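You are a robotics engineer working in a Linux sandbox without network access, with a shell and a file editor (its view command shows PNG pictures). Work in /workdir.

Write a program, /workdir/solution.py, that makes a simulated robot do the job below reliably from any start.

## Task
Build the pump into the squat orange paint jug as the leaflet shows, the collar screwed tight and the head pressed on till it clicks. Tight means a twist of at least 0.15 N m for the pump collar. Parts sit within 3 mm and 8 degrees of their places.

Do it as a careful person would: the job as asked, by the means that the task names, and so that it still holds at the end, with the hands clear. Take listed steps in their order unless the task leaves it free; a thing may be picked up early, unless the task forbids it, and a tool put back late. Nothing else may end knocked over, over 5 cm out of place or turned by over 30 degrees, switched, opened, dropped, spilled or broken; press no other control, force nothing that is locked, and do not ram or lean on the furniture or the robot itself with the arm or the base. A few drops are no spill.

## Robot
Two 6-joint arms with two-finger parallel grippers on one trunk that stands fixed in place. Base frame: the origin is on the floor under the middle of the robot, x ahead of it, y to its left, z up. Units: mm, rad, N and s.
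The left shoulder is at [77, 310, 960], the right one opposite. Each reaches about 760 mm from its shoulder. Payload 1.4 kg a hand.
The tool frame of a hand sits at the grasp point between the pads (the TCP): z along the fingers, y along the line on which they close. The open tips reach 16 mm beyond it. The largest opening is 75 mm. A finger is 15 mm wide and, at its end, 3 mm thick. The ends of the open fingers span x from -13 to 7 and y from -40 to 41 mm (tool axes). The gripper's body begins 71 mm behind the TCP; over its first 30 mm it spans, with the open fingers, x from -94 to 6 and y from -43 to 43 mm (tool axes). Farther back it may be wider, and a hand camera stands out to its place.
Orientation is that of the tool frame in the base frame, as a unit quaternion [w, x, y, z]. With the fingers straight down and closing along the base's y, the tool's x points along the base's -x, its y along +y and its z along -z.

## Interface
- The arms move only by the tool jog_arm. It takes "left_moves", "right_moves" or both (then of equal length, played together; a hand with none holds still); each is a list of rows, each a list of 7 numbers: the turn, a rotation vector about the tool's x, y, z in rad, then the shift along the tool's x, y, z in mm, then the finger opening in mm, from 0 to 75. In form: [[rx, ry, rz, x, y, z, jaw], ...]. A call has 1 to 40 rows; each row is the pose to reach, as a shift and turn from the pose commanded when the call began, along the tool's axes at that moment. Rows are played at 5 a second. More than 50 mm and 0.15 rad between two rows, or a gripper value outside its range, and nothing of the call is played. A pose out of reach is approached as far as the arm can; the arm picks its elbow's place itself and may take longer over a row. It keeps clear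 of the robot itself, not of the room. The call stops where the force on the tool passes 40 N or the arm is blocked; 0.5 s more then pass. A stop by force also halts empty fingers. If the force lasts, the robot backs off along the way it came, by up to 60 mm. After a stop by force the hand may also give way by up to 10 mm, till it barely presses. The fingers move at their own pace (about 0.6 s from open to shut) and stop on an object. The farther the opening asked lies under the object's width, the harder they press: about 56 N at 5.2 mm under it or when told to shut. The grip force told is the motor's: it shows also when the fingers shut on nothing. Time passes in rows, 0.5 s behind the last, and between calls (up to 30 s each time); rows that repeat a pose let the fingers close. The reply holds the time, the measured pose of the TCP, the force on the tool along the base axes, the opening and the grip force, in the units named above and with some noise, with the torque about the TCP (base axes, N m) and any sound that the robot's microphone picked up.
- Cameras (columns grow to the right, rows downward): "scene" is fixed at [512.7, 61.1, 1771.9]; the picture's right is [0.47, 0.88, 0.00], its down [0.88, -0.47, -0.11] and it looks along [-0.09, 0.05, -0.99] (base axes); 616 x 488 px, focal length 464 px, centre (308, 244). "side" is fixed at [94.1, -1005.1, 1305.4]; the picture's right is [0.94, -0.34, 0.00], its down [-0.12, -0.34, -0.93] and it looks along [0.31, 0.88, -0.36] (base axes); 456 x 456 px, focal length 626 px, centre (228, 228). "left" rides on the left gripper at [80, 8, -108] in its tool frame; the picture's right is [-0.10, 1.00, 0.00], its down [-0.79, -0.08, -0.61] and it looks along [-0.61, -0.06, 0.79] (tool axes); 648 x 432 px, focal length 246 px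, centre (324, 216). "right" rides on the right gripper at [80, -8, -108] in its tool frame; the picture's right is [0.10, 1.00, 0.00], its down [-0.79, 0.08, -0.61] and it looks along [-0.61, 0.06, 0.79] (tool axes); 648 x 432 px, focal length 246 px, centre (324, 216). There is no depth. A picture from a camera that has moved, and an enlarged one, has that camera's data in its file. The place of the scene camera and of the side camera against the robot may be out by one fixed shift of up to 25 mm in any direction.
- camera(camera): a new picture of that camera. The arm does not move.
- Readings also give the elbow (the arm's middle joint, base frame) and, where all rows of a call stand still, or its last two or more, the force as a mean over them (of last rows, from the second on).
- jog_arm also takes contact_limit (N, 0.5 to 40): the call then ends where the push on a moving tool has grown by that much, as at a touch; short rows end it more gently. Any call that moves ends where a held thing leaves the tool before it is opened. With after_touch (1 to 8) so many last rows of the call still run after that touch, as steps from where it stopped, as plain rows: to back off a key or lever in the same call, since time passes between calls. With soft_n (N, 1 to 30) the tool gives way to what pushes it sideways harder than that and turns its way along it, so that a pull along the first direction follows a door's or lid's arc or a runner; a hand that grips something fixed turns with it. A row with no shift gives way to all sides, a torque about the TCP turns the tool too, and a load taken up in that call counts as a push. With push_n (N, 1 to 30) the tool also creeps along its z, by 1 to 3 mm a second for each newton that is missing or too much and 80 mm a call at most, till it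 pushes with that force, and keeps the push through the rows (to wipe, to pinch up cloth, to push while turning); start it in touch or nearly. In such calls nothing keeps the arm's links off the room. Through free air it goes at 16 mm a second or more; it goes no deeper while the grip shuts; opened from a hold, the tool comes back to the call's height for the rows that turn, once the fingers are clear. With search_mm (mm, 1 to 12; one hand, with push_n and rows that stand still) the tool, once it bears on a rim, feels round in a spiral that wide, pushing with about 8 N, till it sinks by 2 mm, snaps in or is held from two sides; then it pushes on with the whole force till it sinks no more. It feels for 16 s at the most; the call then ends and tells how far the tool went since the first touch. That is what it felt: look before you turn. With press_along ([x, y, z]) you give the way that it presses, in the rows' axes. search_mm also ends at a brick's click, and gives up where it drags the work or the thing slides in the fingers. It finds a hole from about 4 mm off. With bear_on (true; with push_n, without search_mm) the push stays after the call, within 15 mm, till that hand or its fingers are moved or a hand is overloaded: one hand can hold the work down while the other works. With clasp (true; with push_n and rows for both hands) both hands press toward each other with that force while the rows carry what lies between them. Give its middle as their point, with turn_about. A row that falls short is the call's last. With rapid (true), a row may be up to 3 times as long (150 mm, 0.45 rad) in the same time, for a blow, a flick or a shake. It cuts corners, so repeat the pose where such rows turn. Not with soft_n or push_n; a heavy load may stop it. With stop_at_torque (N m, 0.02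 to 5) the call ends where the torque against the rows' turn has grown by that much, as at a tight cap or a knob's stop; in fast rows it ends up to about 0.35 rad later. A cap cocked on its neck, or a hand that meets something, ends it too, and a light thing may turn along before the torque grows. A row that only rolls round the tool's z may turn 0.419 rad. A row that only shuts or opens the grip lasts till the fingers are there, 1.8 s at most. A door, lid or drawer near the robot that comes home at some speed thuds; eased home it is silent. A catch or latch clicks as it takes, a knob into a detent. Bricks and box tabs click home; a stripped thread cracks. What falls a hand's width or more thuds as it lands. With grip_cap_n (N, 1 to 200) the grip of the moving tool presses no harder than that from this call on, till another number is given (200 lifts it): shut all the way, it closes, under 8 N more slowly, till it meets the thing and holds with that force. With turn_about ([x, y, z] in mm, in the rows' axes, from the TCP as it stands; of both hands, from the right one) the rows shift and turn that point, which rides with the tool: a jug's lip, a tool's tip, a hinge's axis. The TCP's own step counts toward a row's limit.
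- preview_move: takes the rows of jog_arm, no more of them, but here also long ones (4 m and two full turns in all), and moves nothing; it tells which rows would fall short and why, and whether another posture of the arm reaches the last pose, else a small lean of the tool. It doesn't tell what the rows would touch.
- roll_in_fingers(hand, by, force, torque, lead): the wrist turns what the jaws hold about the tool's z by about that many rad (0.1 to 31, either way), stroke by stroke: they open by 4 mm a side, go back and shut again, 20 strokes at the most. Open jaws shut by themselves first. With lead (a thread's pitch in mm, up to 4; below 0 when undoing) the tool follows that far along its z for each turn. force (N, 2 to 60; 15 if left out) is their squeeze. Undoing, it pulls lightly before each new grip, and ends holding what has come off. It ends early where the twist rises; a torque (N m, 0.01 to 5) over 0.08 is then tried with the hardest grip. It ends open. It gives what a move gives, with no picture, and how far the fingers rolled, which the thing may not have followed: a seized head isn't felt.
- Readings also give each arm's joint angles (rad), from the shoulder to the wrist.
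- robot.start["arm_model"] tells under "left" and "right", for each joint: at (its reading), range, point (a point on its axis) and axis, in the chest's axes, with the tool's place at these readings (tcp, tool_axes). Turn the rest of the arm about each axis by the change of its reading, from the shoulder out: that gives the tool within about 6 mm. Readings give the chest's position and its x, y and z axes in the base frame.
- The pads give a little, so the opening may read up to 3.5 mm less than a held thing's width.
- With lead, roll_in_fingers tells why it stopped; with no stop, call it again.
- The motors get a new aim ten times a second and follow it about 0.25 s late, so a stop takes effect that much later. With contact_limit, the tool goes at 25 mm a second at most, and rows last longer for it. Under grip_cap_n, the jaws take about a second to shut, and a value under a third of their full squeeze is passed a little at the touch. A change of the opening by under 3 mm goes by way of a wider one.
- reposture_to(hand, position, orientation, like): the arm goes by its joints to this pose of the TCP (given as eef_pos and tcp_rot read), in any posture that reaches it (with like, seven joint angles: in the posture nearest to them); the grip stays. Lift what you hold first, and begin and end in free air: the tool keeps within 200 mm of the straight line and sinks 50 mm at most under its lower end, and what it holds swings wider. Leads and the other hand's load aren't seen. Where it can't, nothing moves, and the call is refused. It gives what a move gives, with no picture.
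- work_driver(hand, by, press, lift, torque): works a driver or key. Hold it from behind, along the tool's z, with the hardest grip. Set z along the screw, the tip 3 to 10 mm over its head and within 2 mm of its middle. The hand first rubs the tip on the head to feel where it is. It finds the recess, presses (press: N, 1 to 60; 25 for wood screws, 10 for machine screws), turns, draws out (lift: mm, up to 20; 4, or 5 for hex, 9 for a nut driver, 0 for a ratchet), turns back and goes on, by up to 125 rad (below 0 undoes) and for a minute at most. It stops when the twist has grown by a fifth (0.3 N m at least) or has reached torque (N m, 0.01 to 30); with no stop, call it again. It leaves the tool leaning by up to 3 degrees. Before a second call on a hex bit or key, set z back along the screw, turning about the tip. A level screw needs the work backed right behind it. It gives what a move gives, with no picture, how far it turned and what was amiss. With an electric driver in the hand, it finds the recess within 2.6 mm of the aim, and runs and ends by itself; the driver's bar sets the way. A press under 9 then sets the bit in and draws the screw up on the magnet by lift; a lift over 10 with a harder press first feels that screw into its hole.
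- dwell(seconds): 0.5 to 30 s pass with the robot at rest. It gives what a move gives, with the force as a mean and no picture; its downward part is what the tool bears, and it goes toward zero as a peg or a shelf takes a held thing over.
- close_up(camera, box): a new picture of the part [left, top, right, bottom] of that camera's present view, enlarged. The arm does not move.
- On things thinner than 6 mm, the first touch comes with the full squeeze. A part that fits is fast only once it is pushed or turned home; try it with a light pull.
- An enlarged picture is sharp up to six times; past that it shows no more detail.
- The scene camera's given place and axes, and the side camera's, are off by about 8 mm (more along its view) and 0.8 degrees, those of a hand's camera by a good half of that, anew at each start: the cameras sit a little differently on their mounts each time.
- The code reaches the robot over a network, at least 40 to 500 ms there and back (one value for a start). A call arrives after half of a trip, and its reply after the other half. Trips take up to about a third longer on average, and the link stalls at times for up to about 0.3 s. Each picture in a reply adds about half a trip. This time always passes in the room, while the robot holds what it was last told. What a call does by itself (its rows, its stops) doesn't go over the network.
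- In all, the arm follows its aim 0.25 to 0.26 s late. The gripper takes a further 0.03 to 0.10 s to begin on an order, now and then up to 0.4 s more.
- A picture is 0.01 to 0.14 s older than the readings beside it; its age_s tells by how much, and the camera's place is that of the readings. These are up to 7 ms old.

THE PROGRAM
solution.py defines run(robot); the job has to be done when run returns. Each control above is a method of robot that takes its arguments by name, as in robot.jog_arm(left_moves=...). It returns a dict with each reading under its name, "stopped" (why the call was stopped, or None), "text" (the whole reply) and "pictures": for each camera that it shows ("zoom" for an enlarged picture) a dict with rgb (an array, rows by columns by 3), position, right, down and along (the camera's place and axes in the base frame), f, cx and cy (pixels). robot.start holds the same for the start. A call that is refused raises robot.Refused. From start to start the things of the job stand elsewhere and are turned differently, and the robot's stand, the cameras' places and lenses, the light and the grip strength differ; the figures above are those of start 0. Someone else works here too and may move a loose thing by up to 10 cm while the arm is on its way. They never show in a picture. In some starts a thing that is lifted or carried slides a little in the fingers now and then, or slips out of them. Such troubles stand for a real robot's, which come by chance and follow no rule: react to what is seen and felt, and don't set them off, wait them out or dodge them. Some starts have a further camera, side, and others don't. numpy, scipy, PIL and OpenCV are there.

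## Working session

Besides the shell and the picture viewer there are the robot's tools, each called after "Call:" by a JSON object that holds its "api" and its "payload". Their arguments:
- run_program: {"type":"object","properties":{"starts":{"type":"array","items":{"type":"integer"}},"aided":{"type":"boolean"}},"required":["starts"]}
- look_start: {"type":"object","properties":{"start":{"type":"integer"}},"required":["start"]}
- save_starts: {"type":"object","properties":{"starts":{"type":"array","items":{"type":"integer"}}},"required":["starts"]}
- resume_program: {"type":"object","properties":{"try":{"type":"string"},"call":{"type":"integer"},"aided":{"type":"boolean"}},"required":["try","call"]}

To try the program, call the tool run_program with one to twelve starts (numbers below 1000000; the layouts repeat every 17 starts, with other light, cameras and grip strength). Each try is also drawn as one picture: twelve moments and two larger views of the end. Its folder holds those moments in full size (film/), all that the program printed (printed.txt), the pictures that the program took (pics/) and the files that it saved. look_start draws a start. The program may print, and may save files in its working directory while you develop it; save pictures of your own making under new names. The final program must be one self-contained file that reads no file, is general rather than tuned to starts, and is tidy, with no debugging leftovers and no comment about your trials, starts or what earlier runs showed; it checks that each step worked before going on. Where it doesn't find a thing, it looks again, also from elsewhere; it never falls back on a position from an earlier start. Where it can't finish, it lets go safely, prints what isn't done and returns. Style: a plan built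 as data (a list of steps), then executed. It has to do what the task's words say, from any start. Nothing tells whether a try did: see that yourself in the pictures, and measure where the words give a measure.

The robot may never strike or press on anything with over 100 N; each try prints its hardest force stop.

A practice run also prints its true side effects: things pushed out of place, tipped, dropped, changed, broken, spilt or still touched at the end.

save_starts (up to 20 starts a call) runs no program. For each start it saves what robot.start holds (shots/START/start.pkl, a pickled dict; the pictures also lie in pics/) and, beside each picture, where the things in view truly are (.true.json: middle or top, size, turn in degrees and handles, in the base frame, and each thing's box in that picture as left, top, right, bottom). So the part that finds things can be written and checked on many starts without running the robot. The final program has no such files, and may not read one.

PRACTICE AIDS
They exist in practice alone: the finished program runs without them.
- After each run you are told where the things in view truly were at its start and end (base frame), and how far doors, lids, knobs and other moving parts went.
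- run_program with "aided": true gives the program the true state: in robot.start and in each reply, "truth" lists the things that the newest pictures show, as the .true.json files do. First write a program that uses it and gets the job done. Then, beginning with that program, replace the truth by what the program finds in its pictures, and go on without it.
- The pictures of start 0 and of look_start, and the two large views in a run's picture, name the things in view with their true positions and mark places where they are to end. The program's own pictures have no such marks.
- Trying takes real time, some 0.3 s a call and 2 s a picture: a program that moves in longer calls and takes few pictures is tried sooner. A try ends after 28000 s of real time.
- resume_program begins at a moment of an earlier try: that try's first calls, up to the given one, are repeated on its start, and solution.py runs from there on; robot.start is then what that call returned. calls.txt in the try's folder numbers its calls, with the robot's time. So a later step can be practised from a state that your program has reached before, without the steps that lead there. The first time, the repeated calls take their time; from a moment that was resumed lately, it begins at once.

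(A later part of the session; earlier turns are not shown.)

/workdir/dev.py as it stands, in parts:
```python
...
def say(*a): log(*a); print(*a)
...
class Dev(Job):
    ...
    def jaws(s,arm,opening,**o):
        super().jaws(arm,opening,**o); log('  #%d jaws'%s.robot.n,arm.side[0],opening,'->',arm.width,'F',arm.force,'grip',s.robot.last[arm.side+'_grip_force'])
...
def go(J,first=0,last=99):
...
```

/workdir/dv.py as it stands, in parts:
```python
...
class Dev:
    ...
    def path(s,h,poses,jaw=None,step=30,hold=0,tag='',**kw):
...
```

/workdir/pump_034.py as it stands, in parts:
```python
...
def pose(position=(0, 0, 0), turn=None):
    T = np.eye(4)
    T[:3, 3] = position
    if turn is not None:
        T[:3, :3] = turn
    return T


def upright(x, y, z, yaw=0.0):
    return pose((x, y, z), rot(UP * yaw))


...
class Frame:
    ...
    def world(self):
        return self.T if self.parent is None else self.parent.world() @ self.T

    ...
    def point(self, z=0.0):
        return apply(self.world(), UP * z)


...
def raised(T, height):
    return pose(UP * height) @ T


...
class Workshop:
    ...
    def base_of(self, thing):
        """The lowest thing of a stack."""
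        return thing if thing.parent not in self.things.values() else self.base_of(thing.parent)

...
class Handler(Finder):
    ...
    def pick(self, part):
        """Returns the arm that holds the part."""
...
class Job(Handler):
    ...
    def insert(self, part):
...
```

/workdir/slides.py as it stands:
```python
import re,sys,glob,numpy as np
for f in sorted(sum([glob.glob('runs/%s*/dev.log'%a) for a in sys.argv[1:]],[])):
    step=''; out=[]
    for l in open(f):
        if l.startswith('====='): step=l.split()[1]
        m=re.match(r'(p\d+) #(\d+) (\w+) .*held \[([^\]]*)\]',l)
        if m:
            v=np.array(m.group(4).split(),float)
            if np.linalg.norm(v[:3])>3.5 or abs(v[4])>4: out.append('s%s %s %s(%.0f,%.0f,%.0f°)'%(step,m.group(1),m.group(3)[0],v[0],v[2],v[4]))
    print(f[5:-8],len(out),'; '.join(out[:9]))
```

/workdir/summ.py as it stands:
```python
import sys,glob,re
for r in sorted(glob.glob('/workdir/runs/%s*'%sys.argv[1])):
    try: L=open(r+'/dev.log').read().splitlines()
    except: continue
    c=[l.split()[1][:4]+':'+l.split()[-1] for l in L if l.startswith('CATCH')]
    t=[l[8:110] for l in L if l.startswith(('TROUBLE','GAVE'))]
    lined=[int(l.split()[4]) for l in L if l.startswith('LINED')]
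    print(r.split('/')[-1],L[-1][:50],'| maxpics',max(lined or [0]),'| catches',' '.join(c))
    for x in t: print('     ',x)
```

View /workdir/runs/034_start2009/film.png

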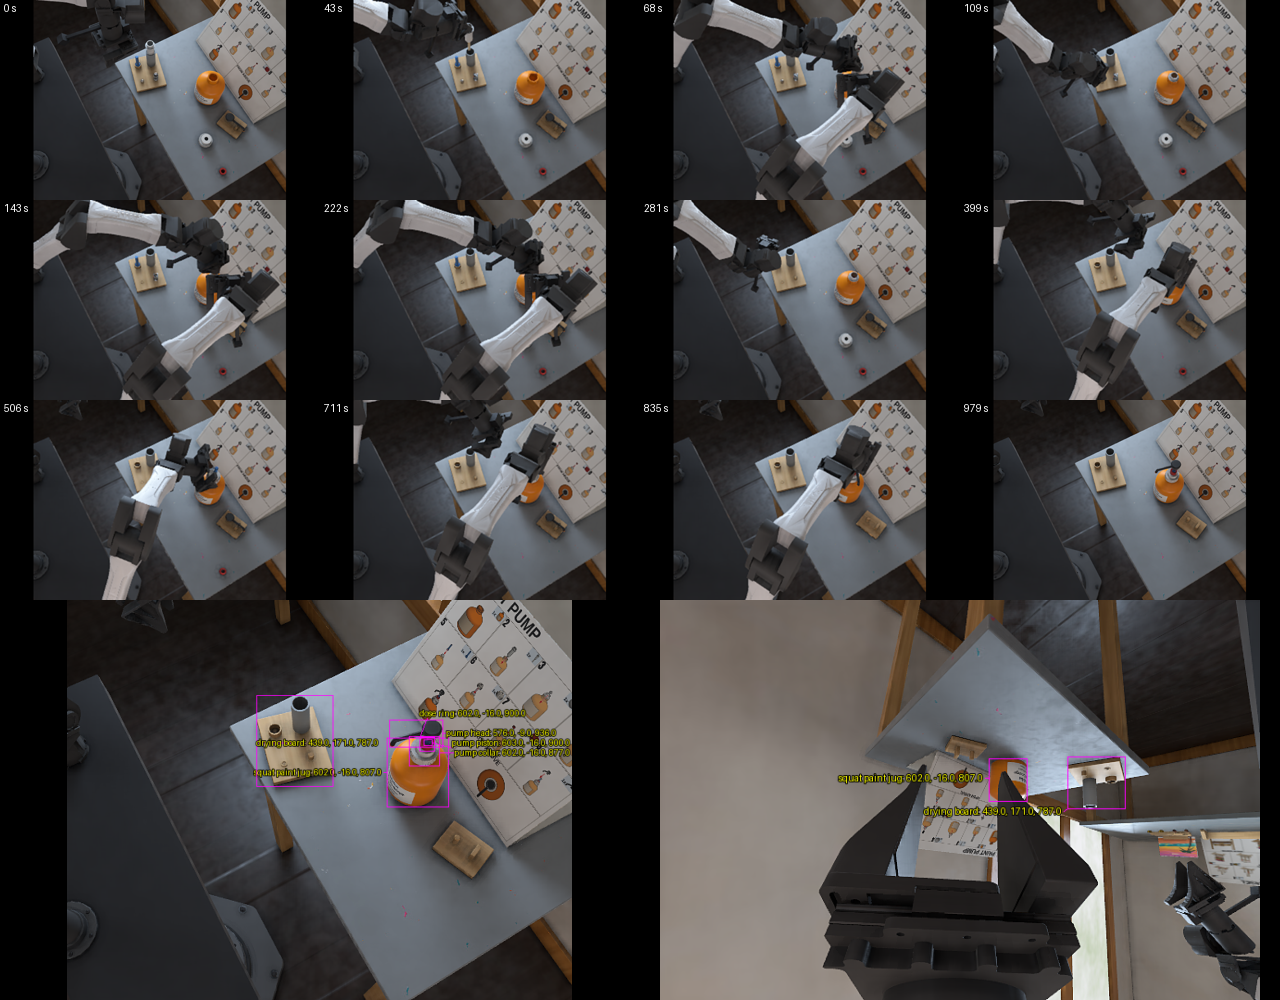

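```bash
cd /workdir && python3 slides.py 033 034 | cut -c1-200; echo; awk '/===== 6/,/===== 7/' runs/034_start2009/dev.log | grep "STROKE\|bear l [0-9][0-9]\|bear r [0-9][0-9]" | cut -c1-150; grep -n -B6 -A8 "TROUBLE" runs/034_start2005/dev.log | cut -c1-170
```

```text
033_start1020 0 
033_start1021 1 s4 p048 l(-2,3,2°)
033_start1023 0 
033_start1024 2 s8 p116 r(-0,2,8°); s8 p119 l(-0,-0,-7°)
033_start1026 0 
033_start1027 1 s8 p114 r(0,1,6°)
034_start2000 0 
034_start2001 0 
034_start2002 0 
034_start2003 3 s3 p037 l(-3,4,1°); s3 p038 r(2,-3,-0°); s8 p101 r(1,4,2°)
034_start2004 4 s2 p028 l(2,-3,1°); s3 p037 r(-1,3,-8°); s3 p038 l(3,-5,1°); s3 p040 l(-2,1,7°)
034_start2005 0 
034_start2006 1 s1 p012 l(4,1,0°)
034_start2007 0 
034_start2008 1 s5 p064 l(3,-0,-4°)
034_start2009 3 s3 p038 r(2,-3,-0°); s8 p099 r(-1,3,5°); s8 p102 l(-0,0,-5°)
034_start2010 3 s3 p040 l(2,-3,0°); s8 p102 r(-1,3,8°); s8 p105 l(0,0,-7°)
034_start2011 0 

STROKE collar right lean 65 yaw 75 asked -115 gets -95
  #186 bear r 33 push 6 asked [-4.4 11.7  0. ] err [-0.7 -1.4 -1.6] F [-5.1 -3.7  7.3] T10 [ 1.8 -0.5  0.2] w 47.4
  #194 bear r 33 push 6 asked [-5.5 11.7  0. ] err [-1.  -1.4 -2.3] F [-2.8 -2.   5.8] T10 [-1.6 -0.8  0.5] w 47.0
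  #202 bear r 33 push 6 asked [-6.8 13.4  0. ] err [-0.9 -1.6 -1.9] F [-3.6 -2.1  6.5] T10 [-1.4 -0.7  0.8] w 47.2
  #212 bear r 33 push 6 asked [-6.6 14.   0. ] err [-0.9 -1.5 -2.5] F [-4.6 -3.1  7.3] T10 [0.8 0.1 0.5] w 46.3
  #222 bear r 33 push 6 asked [-5.7 13.3  0. ] err [-1.6 -0.8 -1.8] F [-4.9 -3.6  6.4] T10 [ 0.2 -0.5  0.1] w 45.9
  #231 bear r 20 push 6 asked [-5.2  5.9  0. ] err [-1.1 -0.7 -2.9] F [-2.6 -2.   7.6] T10 [-0.6  0.5  0.5] w 46.5
330-===== 8 put the dose ring on the stem
331-GRIP ring right lean 45 yaw 30
332-  #292 drive r 20 asked [  -3.7  -96.8 -118.3] err [-1.4  1.1 -0.2] F [-0.3 -1.5  0.8] w 53.0 q3 1.9
333-p105 #293 right f245 0.7s dtool [-1.5  1.9  0.9] jug:105/0.92 ring:69/0.31 head:180/0.96 board:157/0.96 block:117/0.93 rightF:65/0.98 rightF:66/0.99
334-p106 #293 right f245 0.6s dtool [-0.8  1.9  0.9] jug:105/0.92 ring:68/0.37 head:180/0.96 board:157/0.96 block:117/0.93 rightF:65/0.98 rightF:66/0.99
335-p107 #293 right f245 0.7s dtool [-0.8  1.9  0.9] jug:105/0.92 ring:70/0.32 head:180/0.96 board:157/0.96 block:117/0.93 rightF:65/0.98 rightF:66/0.99
336:TROUBLE call 293 pic 108 Lost('it has lost the ring')
337-  #294 bear r 11 push 0 asked [ 0.  0. 50.] err [-0.2 -1.2 -0. ] F [ 0.6  0.4 -1.8] T10 [ 0.2 -0.3 -0.1] w 53.0
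338-p108 #295 scene f670 0.4s dtool jug:34/0.99 piston:36/1.01 collar:92/0.99 ring:38/0.19 head:49/0.97 board:254/0.96 block:47/0.96
339-p109 #296 scene f4038 0.9s dtool ring:202/0.90 head:114/0.86 block:147/0.91
340-SPOT ring scene True [ 604.5 -191.3  741.2] yaw 0 None
341-GRIP ring right lean 45 yaw 50
342-  #297 drive r 15 asked [ 63.6 -28.7 -49.9] err [1.6 0.8 2.9] F [-0.6  0.8  1.4] w 53.0 q3 1.4
343-p110 #298 right f245 0.9s dtool [-0.   0.7  1.2] jug:97/0.95 collar:44/0.92 head:234/0.91 board:32/0.96 block:89/0.99 rightF:65/1.00 rightF:66/0.93
344-  #299 drive r 9 asked [ -1.6  -1.5 -34.1] err [0.6 0.5 0.6] F [-0.3  0.8  1.5] w 36.7 q3 1.4
```

```bash
cd /workdir
cat > dev2.py <<'E'
from dev import *
class Faulty(Dev):
    faults={}
    def due(s,kind,name):
        if name in s.faults.get(kind,()):
            s.faults[kind].remove(name); say('INJECT',kind,name,'call',s.robot.n); return True
    def choose_spin(s,part,arm):
        if s.due('back',part.name): return None
        if s.due('jug',part.name): s.jug.T=pose((35,45,0))@s.jug.T
        return super().choose_spin(part,arm)
    def choose_grip(s,part):
        if s.due('shift',part.name):
            b=s.base_of(s.things[part.name]); b.T=pose((-45,30,0))@b.T@upright(0,0,0,.2)
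        return super().choose_grip(part)
    def drop(s,arm):
        w=arm.width; s.robot.jog_arm(**{arm.side+'_moves':[[0,0,0,0,0,0,w+9]]*3}); s.jaws(arm,0)
    def slide(s,arm,goal,*a):
        if arm.held and goal[2,3]>arm.tool.point()[2]+30 and s.due('low',arm.held.name):
            super().slide(arm,raised(arm.tool.world(),18)); s.drop(arm)
        super().slide(arm,goal,*a)
    def offer(s,part):
        if part.name in s.faults.get('lifted',()):
            arm=s.pick(part); s.due('lifted',part.name); s.drop(arm)
        return super().offer(part)
    def line_up(s,part,arm,gate,spin):
        super().line_up(part,arm,gate,spin)
        if gate is part.gates[0] and s.due('over',part.name): s.drop(arm)
def start_no(): return int(os.getcwd().split('start')[-1])
E
cat > solution.py <<'E'
import sys; sys.path.insert(0,'/workdir')
from dev2 import *
ALL=['barrel','ball','spring','piston','collar','ring','head']
F={0:{'back':list(ALL)},1:{'back':list(ALL)},2:{'jug':['barrel','spring','collar','head'],'shift':['ball','piston','ring']},3:{'jug':['ball','piston','ring'],'shift':['barrel','collar','head']},
   4:{'over':list(ALL)},5:{'low':list(ALL)}}
def run(robot):
    J=Faulty(robot); J.faults=F[start_no()%10]; go(J)
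E
```

```text
(no output)
```

Call:
{"api": "run_program", "payload": {"starts": [3000,3011,3002,3013,3004,3005]}}

```text
start 3000: the program ran to its end; ended at 1393 s after 573 calls; force stops 0; side effects: none; picture: runs/035_start3000/film.png
truly, at the start (base frame, mm): squat paint jug middle [538.0, -79.0, 807.0], turned -73.0 degrees; pump barrel middle [578.0, 125.0, 820.0], turned -114.0 degrees; valve ball middle [497.0, 80.0, 761.0], turned 156.0 degrees; pump spring middle [547.0, 57.0, 769.0], turned 156.0 degrees; pump piston middle [528.0, 148.0, 787.0], turned 156.0 degrees; dose ring middle [389.0, -267.0, 746.0], turned 167.0 degrees; pump collar middle [405.0, -188.0, 756.0], turned -80.0 degrees; pump head middle [521.0, -277.0, 776.0], turned 6.0 degrees; drying board middle [541.0, 104.0, 787.0], turned -114.0 degrees; peg block middle [521.0, -270.0, 758.0], turned -84.0 degrees
truly, at the end (base frame, mm): squat paint jug middle [535.0, -75.0, 807.0], turned -85.0 degrees; pump barrel middle [536.0, -76.0, 820.0], turned -157.0 degrees; valve ball middle [536.0, -76.0, 821.0], turned 126.0 degrees; pump spring middle [537.0, -77.0, 848.0], turned 141.0 degrees; pump piston middle [536.0, -75.0, 900.0], turned 112.0 degrees; dose ring middle [536.0, -76.0, 900.0], turned 143.0 degrees; pump collar middle [535.0, -75.0, 877.0], turned 67.0 degrees; pump head middle [509.0, -78.0, 936.0], turned -84.0 degrees; peg block middle [520.0, -270.0, 758.0], turned -83.0 degrees; drying board middle [537.0, 105.0, 787.0], turned -113.0 degrees
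INJECT back barrel call 20
TROUBLE call 41 pic 20 Trouble('the barrel has tipped in the fingers')
INJECT back ball call 96
TROUBLE call 113 pic 47 Trouble('the ball has tipped in the fingers')
INJECT back spring call 150
TROUBLE call 169 pic 71 Trouble('the spring has tipped in the fingers')
INJECT back piston call 212
TROUBLE call 231 pic 97 Trouble('the piston has tipped in the fingers')
INJECT back collar call 280
TROUBLE call 298 pic 123 Trouble('the collar has tipped in the fingers')
INJECT back ring call 436
TROUBLE call 453 pic 173 Trouble('the ring has tipped in the fingers')
INJECT back head call 501
TROUBLE call 518 pic 202 Trouble('the head has tipped in the fingers')
finished: calls 573 t 1392.5 real 2057

start 3011: the program ran to its end; ended at 1225 s after 572 calls; force stops 0; side effects: none; picture: runs/035_start3011/film.png
truly, at the start (base frame, mm): squat paint jug middle [601.0, -59.0, 807.0], turned -59.0 degrees; pump barrel middle [483.0, 197.0, 820.0], turned -71.0 degrees; valve ball middle [456.0, 108.0, 761.0], turned -161.0 degrees; pump spring middle [508.0, 126.0, 769.0], turned -161.0 degrees; pump piston middle [431.0, 179.0, 787.0], turned -161.0 degrees; dose ring middle [445.0, -314.0, 746.0], turned 158.0 degrees; pump collar middle [460.0, -72.0, 756.0], turned -90.0 degrees; pump head middle [505.0, -240.0, 776.0], turned -6.0 degrees; peg block middle [506.0, -234.0, 758.0], turned -96.0 degrees
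truly, at the end (base frame, mm): squat paint jug middle [599.0, -55.0, 807.0], turned -72.0 degrees; pump barrel middle [600.0, -54.0, 820.0], turned -117.0 degrees; valve ball middle [600.0, -54.0, 821.0], turned 157.0 degrees; pump spring middle [599.0, -54.0, 848.0], turned 166.0 degrees; pump piston middle [599.0, -54.0, 900.0], turned -162.0 degrees; dose ring middle [599.0, -55.0, 900.0], turned 176.0 degrees; pump collar middle [599.0, -55.0, 877.0], turned 56.0 degrees; pump head middle [574.0, -64.0, 936.0], turned -70.0 degrees; peg block middle [505.0, -234.0, 758.0], turned -95.0 degrees; drying board middle [469.0, 156.0, 787.0], turned -70.0 degrees
INJECT back barrel call 21
TROUBLE call 38 pic 20 Trouble('the barrel has tipped in the fingers')
INJECT back ball call 99
TROUBLE call 120 pic 55 Trouble('the ball has tipped in the fingers')
INJECT back spring call 159
TROUBLE call 176 pic 79 Trouble('the spring has tipped in the fingers')
INJECT back piston call 214
TROUBLE call 231 pic 101 Trouble('the piston has tipped in the fingers')
INJECT back collar call 277
TROUBLE call 299 pic 126 Trouble('the collar has tipped in the fingers')
INJECT back ring call 431
TROUBLE call 446 pic 178 Trouble('the ring has tipped in the fingers')
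INJECT back head call 495
TROUBLE call 513 pic 204 Trouble('the head has tipped in the fingers')
finished: calls 572 t 1225.0 real 1852

start 3002: the program ran to its end; ended at 904 s after 386 calls; force stops 0; side effects: none; picture: runs/035_start3002/film.png
truly, at the start (base frame, mm): squat paint jug middle [530.0, -43.0, 807.0], turned -74.0 degrees; pump barrel middle [557.0, 209.0, 820.0], turned -86.0 degrees; valve ball middle [507.0, 131.0, 761.0], turned -176.0 degrees; pump spring middle [562.0, 135.0, 769.0], turned -176.0 degrees; pump piston middle [502.0, 205.0, 787.0], turned -176.0 degrees; dose ring middle [475.0, -275.0, 746.0], turned 158.0 degrees; pump collar middle [410.0, -108.0, 756.0], turned -101.0 degrees; pump head middle [555.0, -235.0, 776.0], turned -17.0 degrees; peg block middle [556.0, -229.0, 758.0], turned -107.0 degrees
truly, at the end (base frame, mm): squat paint jug middle [529.0, -40.0, 807.0], turned -83.0 degrees; pump barrel middle [530.0, -40.0, 820.0], turned -143.0 degrees; valve ball middle [530.0, -40.0, 821.0], turned 144.0 degrees; pump spring middle [531.0, -39.0, 848.0], turned 123.0 degrees; pump piston middle [530.0, -40.0, 900.0], turned 111.0 degrees; dose ring middle [529.0, -40.0, 900.0], turned -173.0 degrees; pump collar middle [529.0, -40.0, 877.0], turned 58.0 degrees; pump head middle [503.0, -43.0, 936.0], turned -83.0 degrees; peg block middle [555.0, -229.0, 758.0], turned -106.0 degrees; drying board middle [534.0, 173.0, 787.0], turned -86.0 degrees
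INJECT jug barrel call 20
TROUBLE call 24 pic 16 Lost('it has lost the jug')
INJECT shift ball call 58
TROUBLE call 60 pic 34 Trouble('the ball has been moved')
INJECT jug spring call 96
TROUBLE call 98 pic 52 Lost('it has lost the jug')
INJECT shift piston call 127
TROUBLE call 129 pic 66 Trouble('the piston has been moved')
INJECT jug collar call 185
TROUBLE call 189 pic 91 Trouble('the jug has been moved')
INJECT shift ring call 296
TROUBLE call 298 pic 125 Lost('it has lost the ring')
INJECT jug head call 347
TROUBLE call 352 pic 150 Trouble('the jug has been moved')
finished: calls 386 t 903.4 real 1426

start 3013: the program ran to its end; ended at 867 s after 395 calls; force stops 0; side effects: none; picture: runs/035_start3013/film.png
truly, at the start (base frame, mm): squat paint jug middle [595.0, -62.0, 807.0], turned -150.0 degrees; pump barrel middle [581.0, 141.0, 820.0], turned -127.0 degrees; valve ball middle [492.0, 114.0, 761.0], turned 143.0 degrees; pump spring middle [536.0, 81.0, 769.0], turned 143.0 degrees; pump piston middle [538.0, 174.0, 787.0], turned 143.0 degrees; dose ring middle [301.0, -88.0, 746.0], turned 142.0 degrees; pump collar middle [372.0, -30.0, 756.0], turned -159.0 degrees; pump head middle [405.0, -137.0, 776.0], turned -28.0 degrees; peg block middle [408.0, -131.0, 758.0], turned -118.0 degrees; drying board middle [540.0, 128.0, 787.0], turned -127.0 degrees
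truly, at the end (base frame, mm): squat paint jug middle [592.0, -58.0, 807.0], turned -165.0 degrees; pump barrel middle [592.0, -58.0, 820.0], turned -148.0 degrees; valve ball middle [592.0, -58.0, 821.0], turned 101.0 degrees; pump spring middle [593.0, -59.0, 848.0], turned 118.0 degrees; pump piston middle [592.0, -58.0, 900.0], turned 20.0 degrees; dose ring middle [592.0, -58.0, 900.0], turned 56.0 degrees; pump collar middle [592.0, -58.0, 877.0], turned -22.0 degrees; pump head middle [585.0, -32.0, 937.0], turned -166.0 degrees; peg block middle [408.0, -131.0, 758.0], turned -118.0 degrees; drying board middle [541.0, 128.0, 787.0], turned -127.0 degrees
INJECT shift barrel call 10
TROUBLE call 12 pic 11 Trouble('the barrel has been moved')
TROUBLE call 58 pic 31 Trouble('the ball has been moved')
INJECT jug ball call 70
TROUBLE call 72 pic 38 Lost('it has lost the jug')
INJECT jug piston call 134
TROUBLE call 138 pic 68 Trouble('the jug has been moved')
INJECT shift collar call 161
TROUBLE call 164 pic 80 Lost('it has lost the collar')
INJECT jug ring call 294
TROUBLE call 298 pic 128 Trouble('the jug has been moved')
INJECT shift head call 319
TROUBLE call 322 pic 140 Lost('it has lost the block and the head')
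finished: calls 395 t 867.1 real 1447

start 3004: the program ran to its end; ended at 350 s after 158 calls; force stops 0; side effects: none; picture: runs/035_start3004/film.png
truly, at the start (base frame, mm): squat paint jug middle [567.0, -79.0, 807.0], turned -56.0 degrees; pump barrel middle [486.0, 187.0, 820.0], turned -85.0 degrees; valve ball middle [438.0, 107.0, 761.0], turned -175.0 degrees; pump spring middle [492.0, 112.0, 769.0], turned -175.0 degrees; pump piston middle [431.0, 182.0, 787.0], turned -175.0 degrees; dose ring middle [487.0, -311.0, 746.0], turned -147.0 degrees; pump collar middle [434.0, -174.0, 756.0], turned -127.0 degrees; pump head middle [573.0, -231.0, 776.0], turned 14.0 degrees; drying board middle [464.0, 150.0, 787.0], turned -85.0 degrees
truly, at the end (base frame, mm): squat paint jug middle [567.0, -79.0, 807.0], turned -56.0 degrees; pump barrel middle [566.0, -79.0, 820.0], turned -103.0 degrees; valve ball middle [566.0, -79.0, 821.0], turned 163.0 degrees; pump spring middle [566.0, -80.0, 848.0], turned 165.0 degrees; pump piston middle [566.0, -79.0, 900.0], turned 148.0 degrees; dose ring middle [487.0, -311.0, 746.0], turned -147.0 degrees; pump collar middle [434.0, -174.0, 756.0], turned -127.0 degrees; pump head middle [573.0, -231.0, 776.0], turned 14.0 degrees; drying board middle [463.0, 150.0, 787.0], turned -84.0 degrees; peg block middle [572.0, -225.0, 758.0], turned -76.0 degrees
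INJECT over barrel call 29
TROUBLE call 31 pic 17 Lost('it has lost the barrel')
INJECT over ball call 57
TROUBLE call 59 pic 31 Lost('it has lost the ball')
INJECT over spring call 92
TROUBLE call 94 pic 43 Lost('it has lost the spring')
INJECT over piston call 133
TROUBLE call 135 pic 57 Lost('it has lost the piston')
TROUBLE call 158 pic 75 Trouble('no hand can take the piston to the jug')
TROUBLE call 158 pic 75 Trouble('no hand can take the piston to the jug')
TROUBLE call 158 pic 75 Trouble('no hand can take the piston to the jug')
TROUBLE call 158 pic 75 Trouble('no hand can take the piston to the jug')
GAVE UP at put the piston on the spring

start 3005: the program ran to its end; ended at 317 s after 138 calls; force stops 0; side effects: none; picture: runs/035_start3005/film.png
truly, at the start (base frame, mm): squat paint jug middle [575.0, -28.0, 807.0], turned -98.0 degrees; pump barrel middle [498.0, 205.0, 820.0], turned -68.0 degrees; valve ball middle [474.0, 115.0, 761.0], turned -158.0 degrees; pump spring middle [525.0, 135.0, 769.0], turned -158.0 degrees; pump piston middle [447.0, 184.0, 787.0], turned -158.0 degrees; dose ring middle [381.0, -277.0, 746.0], turned 177.0 degrees; pump collar middle [452.0, -71.0, 756.0], turned -125.0 degrees; pump head middle [526.0, -218.0, 776.0], turned -34.0 degrees; drying board middle [487.0, 163.0, 787.0], turned -68.0 degrees; peg block middle [530.0, -212.0, 758.0], turned -124.0 degrees
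truly, at the end (base frame, mm): squat paint jug middle [575.0, -28.0, 807.0], turned -98.0 degrees; pump barrel middle [575.0, -28.0, 820.0], turned -89.0 degrees; valve ball middle [509.0, 137.0, 759.0], turned -145.0 degrees; pump spring middle [525.0, 137.0, 769.0], turned -157.0 degrees; pump piston middle [445.0, 185.0, 787.0], turned -157.0 degrees; dose ring middle [381.0, -277.0, 746.0], turned 177.0 degrees; pump collar middle [452.0, -71.0, 756.0], turned -125.0 degrees; pump head middle [526.0, -218.0, 776.0], turned -34.0 degrees; drying board middle [486.0, 164.0, 787.0], turned -67.0 degrees; peg block middle [530.0, -212.0, 758.0], turned -124.0 degrees
INJECT low barrel call 20
TROUBLE call 23 pic 11 Lost('it has lost the barrel')
INJECT low ball call 74
TROUBLE call 77 pic 30 Lost('it has lost the ball')
TROUBLE call 93 pic 41 Trouble("a place is out of the left arm's reach")
TROUBLE call 108 pic 52 Trouble("a place is out of the left arm's reach")
TROUBLE call 123 pic 63 Trouble("a place is out of the left arm's reach")
TROUBLE call 138 pic 74 Trouble("a place is out of the left arm's reach")
GAVE UP at put the ball into the barrel
```

```bash
cd /workdir && ls && wc -l src/*.py && cat build.py && cat solution.py && cat dev.py
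```

```text
__pycache__
build.py
calib.py
cams.pkl
core.py
dev.py
dev2.py
dv.py
ed.py
exp_parts.py
kerr_2.pkl
kin.py
mont.py
p.pkl
p2.pkl
pf.pkl
pics
pump.py
pump_031.py
pump_032.py
pump_034.py
refit.py
replay.py
runs
shapes0.py
shots
slides.py
solution.py
src
src_old1
src_old2
start0
summ.py
t1.py
t10.py
t11.py
t12.py
t13.py
t14.py
t15.py
t16.py
t17.py
t18.py
t19.py
t2.py
t20.py
t21.py
t22.py
t23.py
t24.py
t25.py
t26.py
t27.py
t3.py
t4.py
t5.py
t6.py
t7.py
t8.py
t9.py
v
  301 src/a_geom.py
   85 src/b_parts.py
  295 src/c_sight.py
  231 src/d_arm.py
  315 src/e_shop.py
  192 src/f_find.py
  597 src/g_job.py
 2016 total
import glob
open('/workdir/pump.py','w').write('\n\n'.join(open(f).read() for f in sorted(glob.glob('/workdir/src/*.py'))))
import sys; sys.path.insert(0,'/workdir')
from dev2 import *
ALL=['barrel','ball','spring','piston','collar','ring','head']
F={0:{'back':list(ALL)},1:{'back':list(ALL)},2:{'jug':['barrel','spring','collar','head'],'shift':['ball','piston','ring']},3:{'jug':['ball','piston','ring'],'shift':['barrel','collar','head']},
   4:{'over':list(ALL)},5:{'low':list(ALL)}}
def run(robot):
    J=Faulty(robot); J.faults=F[start_no()%10]; go(J)
# development wrapper: logging, overlays, truth
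import sys,pickle,time,os,traceback
sys.path.insert(0,'/workdir')
import pump
from pump import *
from PIL import Image
np.set_printoptions(precision=1,suppress=True,linewidth=170)
LOG=None
def log(*a):
    global LOG
    if LOG is None: LOG=open('dev.log','w')
    print(*a,file=LOG,flush=True)
def say(*a): log(*a); print(*a)
def overlay(B,view,frames):
    im=np.clip(view.rgb*1.2,0,255).astype(np.uint8).copy()
    s=B.match(view,frames,1.0)
    if s is not None:
        _,met=B.weigh(s,np.zeros(len(s['owner'])),1.0)
        for (u,v),m in zip(s['pixels'],met):
            cv2.circle(im,(int(round(u)),int(round(v))),1,(0,255,0) if m>.4 else (255,0,255),-1)
    return im
def short(n): return n.split()[-1]
class Spy:
    def __init__(s,r): s.r=r; s.start=r.start; s.Refused=r.Refused; s.n=0; s.truth={}; s.note(r.start); s.t=0
    def note(s,rep):
        for t in rep.get('truth') or []: s.truth[short(t['name'])]=t
    def __getattr__(s,k):
        f=getattr(s.r,k)
        def g(**kw):
            rep=f(**kw); s.n+=1; s.note(rep); s.last=rep; s.t=rep.get('t',s.t)
            keys=('t:','left_','right_','chest','left joints','right joints')
            extra=[l for l in rep['text'].split('\n') if l and not l.startswith(keys)]
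            if k not in('camera','close_up') and (extra or rep['stopped']): log('  #%d EVENT'%s.n,k,extra)
            return rep
        return g
class Dev(Job):
    npic=0; verbose=False
    def __init__(s,robot): s.seen={}; super().__init__(Spy(robot))
    def drive(s,arm,postures,**o):
        goal=arm.forward(postures[-1]); p0=arm.tool.point(); r=super().drive(arm,postures,**o)
        log('  #%d drive'%s.robot.n,arm.side[0],len(postures),'asked',goal[:3,3]-p0,'err',arm.tool.point()-goal[:3,3],'F',arm.force,'w',arm.width,'q3 %.1f'%arm.q[2])
        return r
    def bear(s,arm,tools,pushes,*a,**o):
        goal=tools[-1]; p0=arm.tool.point(); r=super().bear(arm,tools,pushes,*a,**o)
        log('  #%d bear'%s.robot.n,arm.side[0],len(tools),'push %.0f'%np.max(pushes),'asked',goal[:3,3]-p0,'err',arm.tool.point()-goal[:3,3],'F',arm.force,'T10',arm.torque*10,'w',arm.width)
        return r
    def jaws(s,arm,opening,**o):
        super().jaws(arm,opening,**o); log('  #%d jaws'%s.robot.n,arm.side[0],opening,'->',arm.width,'F',arm.force,'grip',s.robot.last[arm.side+'_grip_force'])
    def slip(s,arm,step):
        q=arm.q; super().slip(arm,step)
        if s.verbose: log('     slip',step*1e3,'got',(arm.q-q)*1e3,'c,h',arm.friction.mean[:12]*1e3)
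    def settle(s,arm,goal,level=1.0,height=2.0,point=PAD,**k):
        n=s.robot.n; m=apply(arm.tool.world(),point)-apply(goal,point); r=super().settle(arm,goal,level,height,point,**k)
        log('  #%d settle'%s.robot.n,arm.side[0],r,'calls',s.robot.n-n,'from',m,'left',apply(arm.tool.world(),point)-apply(goal,point),'tol %.1f'%level,height); return r
    def pack(s):
        fr=s.belief.frames; c=s.belief.copy()
        return [(T,fr.index(p) if p else None,sh) for T,p,sh,_ in c[0]],c[1].astype(np.float64)
    def take_in(s,view):
        t=time.process_time(); before=[x.tool.world() for x in s.arms]; c=s.pack(); hb=[x.held.T if x.held else None for x in s.arms]
        rep=super().take_in(view); s.check_truth()
        frames=[f for f in s.belief.frames if f.present() and f.solids]
        name='p%03d'%s.npic; s.npic+=1
        Image.fromarray(overlay(s.belief,view,frames)).save(name+'.jpg',quality=85)
        ok,png=cv2.imencode('.jpg',view.rgb.astype(np.uint8),[cv2.IMWRITE_JPEG_QUALITY,97,cv2.IMWRITE_JPEG_SAMPLING_FACTOR,cv2.IMWRITE_JPEG_SAMPLING_FACTOR_444])
        pickle.dump(dict(rests=[f.rest for f in s.belief.frames],jpg=png,f=view.f,centre=view.centre,cam=view.camera.name,copy=c,after=s.pack(),truth=dict(s.robot.truth)),open(name+'.pkl','wb'))
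        held=['held %s'%(twist_of(inv(pose(PAD))@x.held.T@inv(b)@pose(PAD))*[1,1,1,57,57,57]) for x,b in zip(s.arms,hb) if x.held]
        log(name,'#%d'%s.robot.n,view.camera.name,'f%d'%view.f,'%.1fs'%(time.process_time()-t),'dtool',*[(x.tool.world()[:3,3]-b[:3,3]) for x,b in zip(s.arms,before) if x.side==view.camera.name],*held,' '.join('%s:%d/%.2f'%(k.name.replace(' finger','F'),n,sh) for k,(n,sh) in rep.items() if n>5))
        return rep
    def spot(s,thing,tones):
        r=super().spot(thing,tones); log('SPOT',thing.name,tones.view.camera.name,r,thing.point(),'yaw %.0f'%np.degrees(yaw_of(thing.world())),s.robot.truth.get(thing.name,{}).get('centre')); return r
    def find_label(s,arm):
        r=super().find_label(arm); log('LABEL %.1f'%np.degrees(r),'sd %.2f'%np.degrees(s.belief.cover[s.label.slot,s.label.slot][5,5]**.5),s.robot.truth.get('jug',{}).get('yaw')); return r
    def choose_grip(s,part):
        arm,grip=super().choose_grip(part); T=s.things[part.name].world()@grip
        log('GRIP',part.name,arm.side,'lean %.0f yaw %.0f'%(np.degrees(np.arccos(-grip[2,2])),np.degrees(np.arctan2(T[1,2],T[0,2])))); return arm,grip
    def choose_stroke(s,part,angle):
        arm,grip,a=super().choose_stroke(part,angle); T=s.things[part.name].world()@grip
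        log('STROKE',part.name,arm.side,'lean %.0f yaw %.0f asked %.0f gets %.0f'%(np.degrees(np.arccos(-grip[2,2])),np.degrees(np.arctan2(T[1,2],T[0,2])),np.degrees(angle),np.degrees(a))); return arm,grip,a
    def dip(s,arm,depth):
        p=arm.held.point(); q=arm.q; z=s.height_in_jug(arm.held); super().dip(arm,depth)
        log('  #%d DIP'%s.robot.n,arm.held.name,'%.1f -%.1f -> %.1f'%(z,depth,s.height_in_jug(arm.held)),'moved',arm.held.point()-p,'dq',(arm.q-q)*1e3,'F',arm.force)
    def lift_off(s,arm,gate,h):
        log('CATCH',arm.held.name,gate.name,gate.own,'%.1f'%s.height_in_jug(arm.held)); super().lift_off(arm,gate,h)
    def line_up(s,part,arm,gate,spin):
        n=s.npic; super().line_up(part,arm,gate,spin); log('LINED',part.name,gate.own,'pics',s.npic-n,'off',(arm.held.point(gate.own)-s.mouth(gate)).round(2),'tilt %.1f'%np.degrees(tilt_of(arm.held.world())))
    def note(s,twist,slip): log('PULL Tz %.2f slip %.1f'%(twist,slip))
    def troubled(s,e): say('TROUBLE call',s.robot.n,'pic',s.npic,repr(e)[:200])
    def check_truth(s):
        for k,t in s.robot.truth.items():
            c=np.array(t.get('centre',[0,0,0]),float); o=s.seen.get(k)
            if o is not None and np.linalg.norm(c-o)>12 and not (k in s.things and s.things[k].parent in [a.tool for a in s.arms]): log('  TRUTH moved',k,o,'->',c,'tilt',t.get('tilt'))
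            s.seen[k]=c
    def state(s,name):
        th=s.things[name]; M=inv(s.things['jug'].world())@th.world(); t=s.robot.truth.get(name,{})
        log('STATE',name,'world',th.point(),'in jug',M[:3,3],'tilt %.1f yaw %.0f'%(np.degrees(tilt_of(M)),np.degrees(yaw_of(th.world()))),'truth',t.get('centre'),t.get('tilt'),t.get('foot_top_z'),t.get('yaw'),'jug',s.robot.truth.get('jug',{}).get('centre'),s.robot.truth.get('jug',{}).get('yaw'))
    def save(s,tag):
        r=s.robot; s.robot=None; pickle.dump((s,r.n,r.start),open('state_%s.pkl'%tag,'wb')); s.robot=r; log('SAVED',tag,'at call',r.n)
    @staticmethod
    def load(path,robot):
        s,n,start=pickle.load(open('/workdir/runs/'+path,'rb')); s.robot=Spy(robot); s.robot.n=n; s.robot.start=start; s.robot.note(start); s.robot.note(robot.start); s.npic=0
        for f in s.things.values(): f.solids=list(SHAPES[f.name])
        if not hasattr(s,'missing'):
            s.missing=[]
            for f in s.belief.frames: f.rest=(f.T,np.array([.6,.6,.2,.5,.5,0]),None)
            for n,p in PARTS.items():
                f=s.things[n]
                if f.parent is s.jug: f.rest=(upright(0,0,p.seat if n!='collar' else f.T[2,3],yaw_of(f.T)),f.rest[1],pose(UP*(NECK_TOP-p.seat)))
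        return s
def go(J,first=0,last=99):
    t0=time.time()
    for k,(title,step,*args) in list(enumerate(PLAN))[first:last+1]:
        log('=====',k,title)
        if J.attempt(step,*args):
            say('GAVE UP at',title); return
        if args: J.state(args[0].name)
        J.save(str(k)); log('DONE',k,'call',J.robot.n,'t',J.robot.t,'real %.0f'%(time.time()-t0))
    say('finished: calls',J.robot.n,'t',J.robot.t,'real %.0f'%(time.time()-t0))
```

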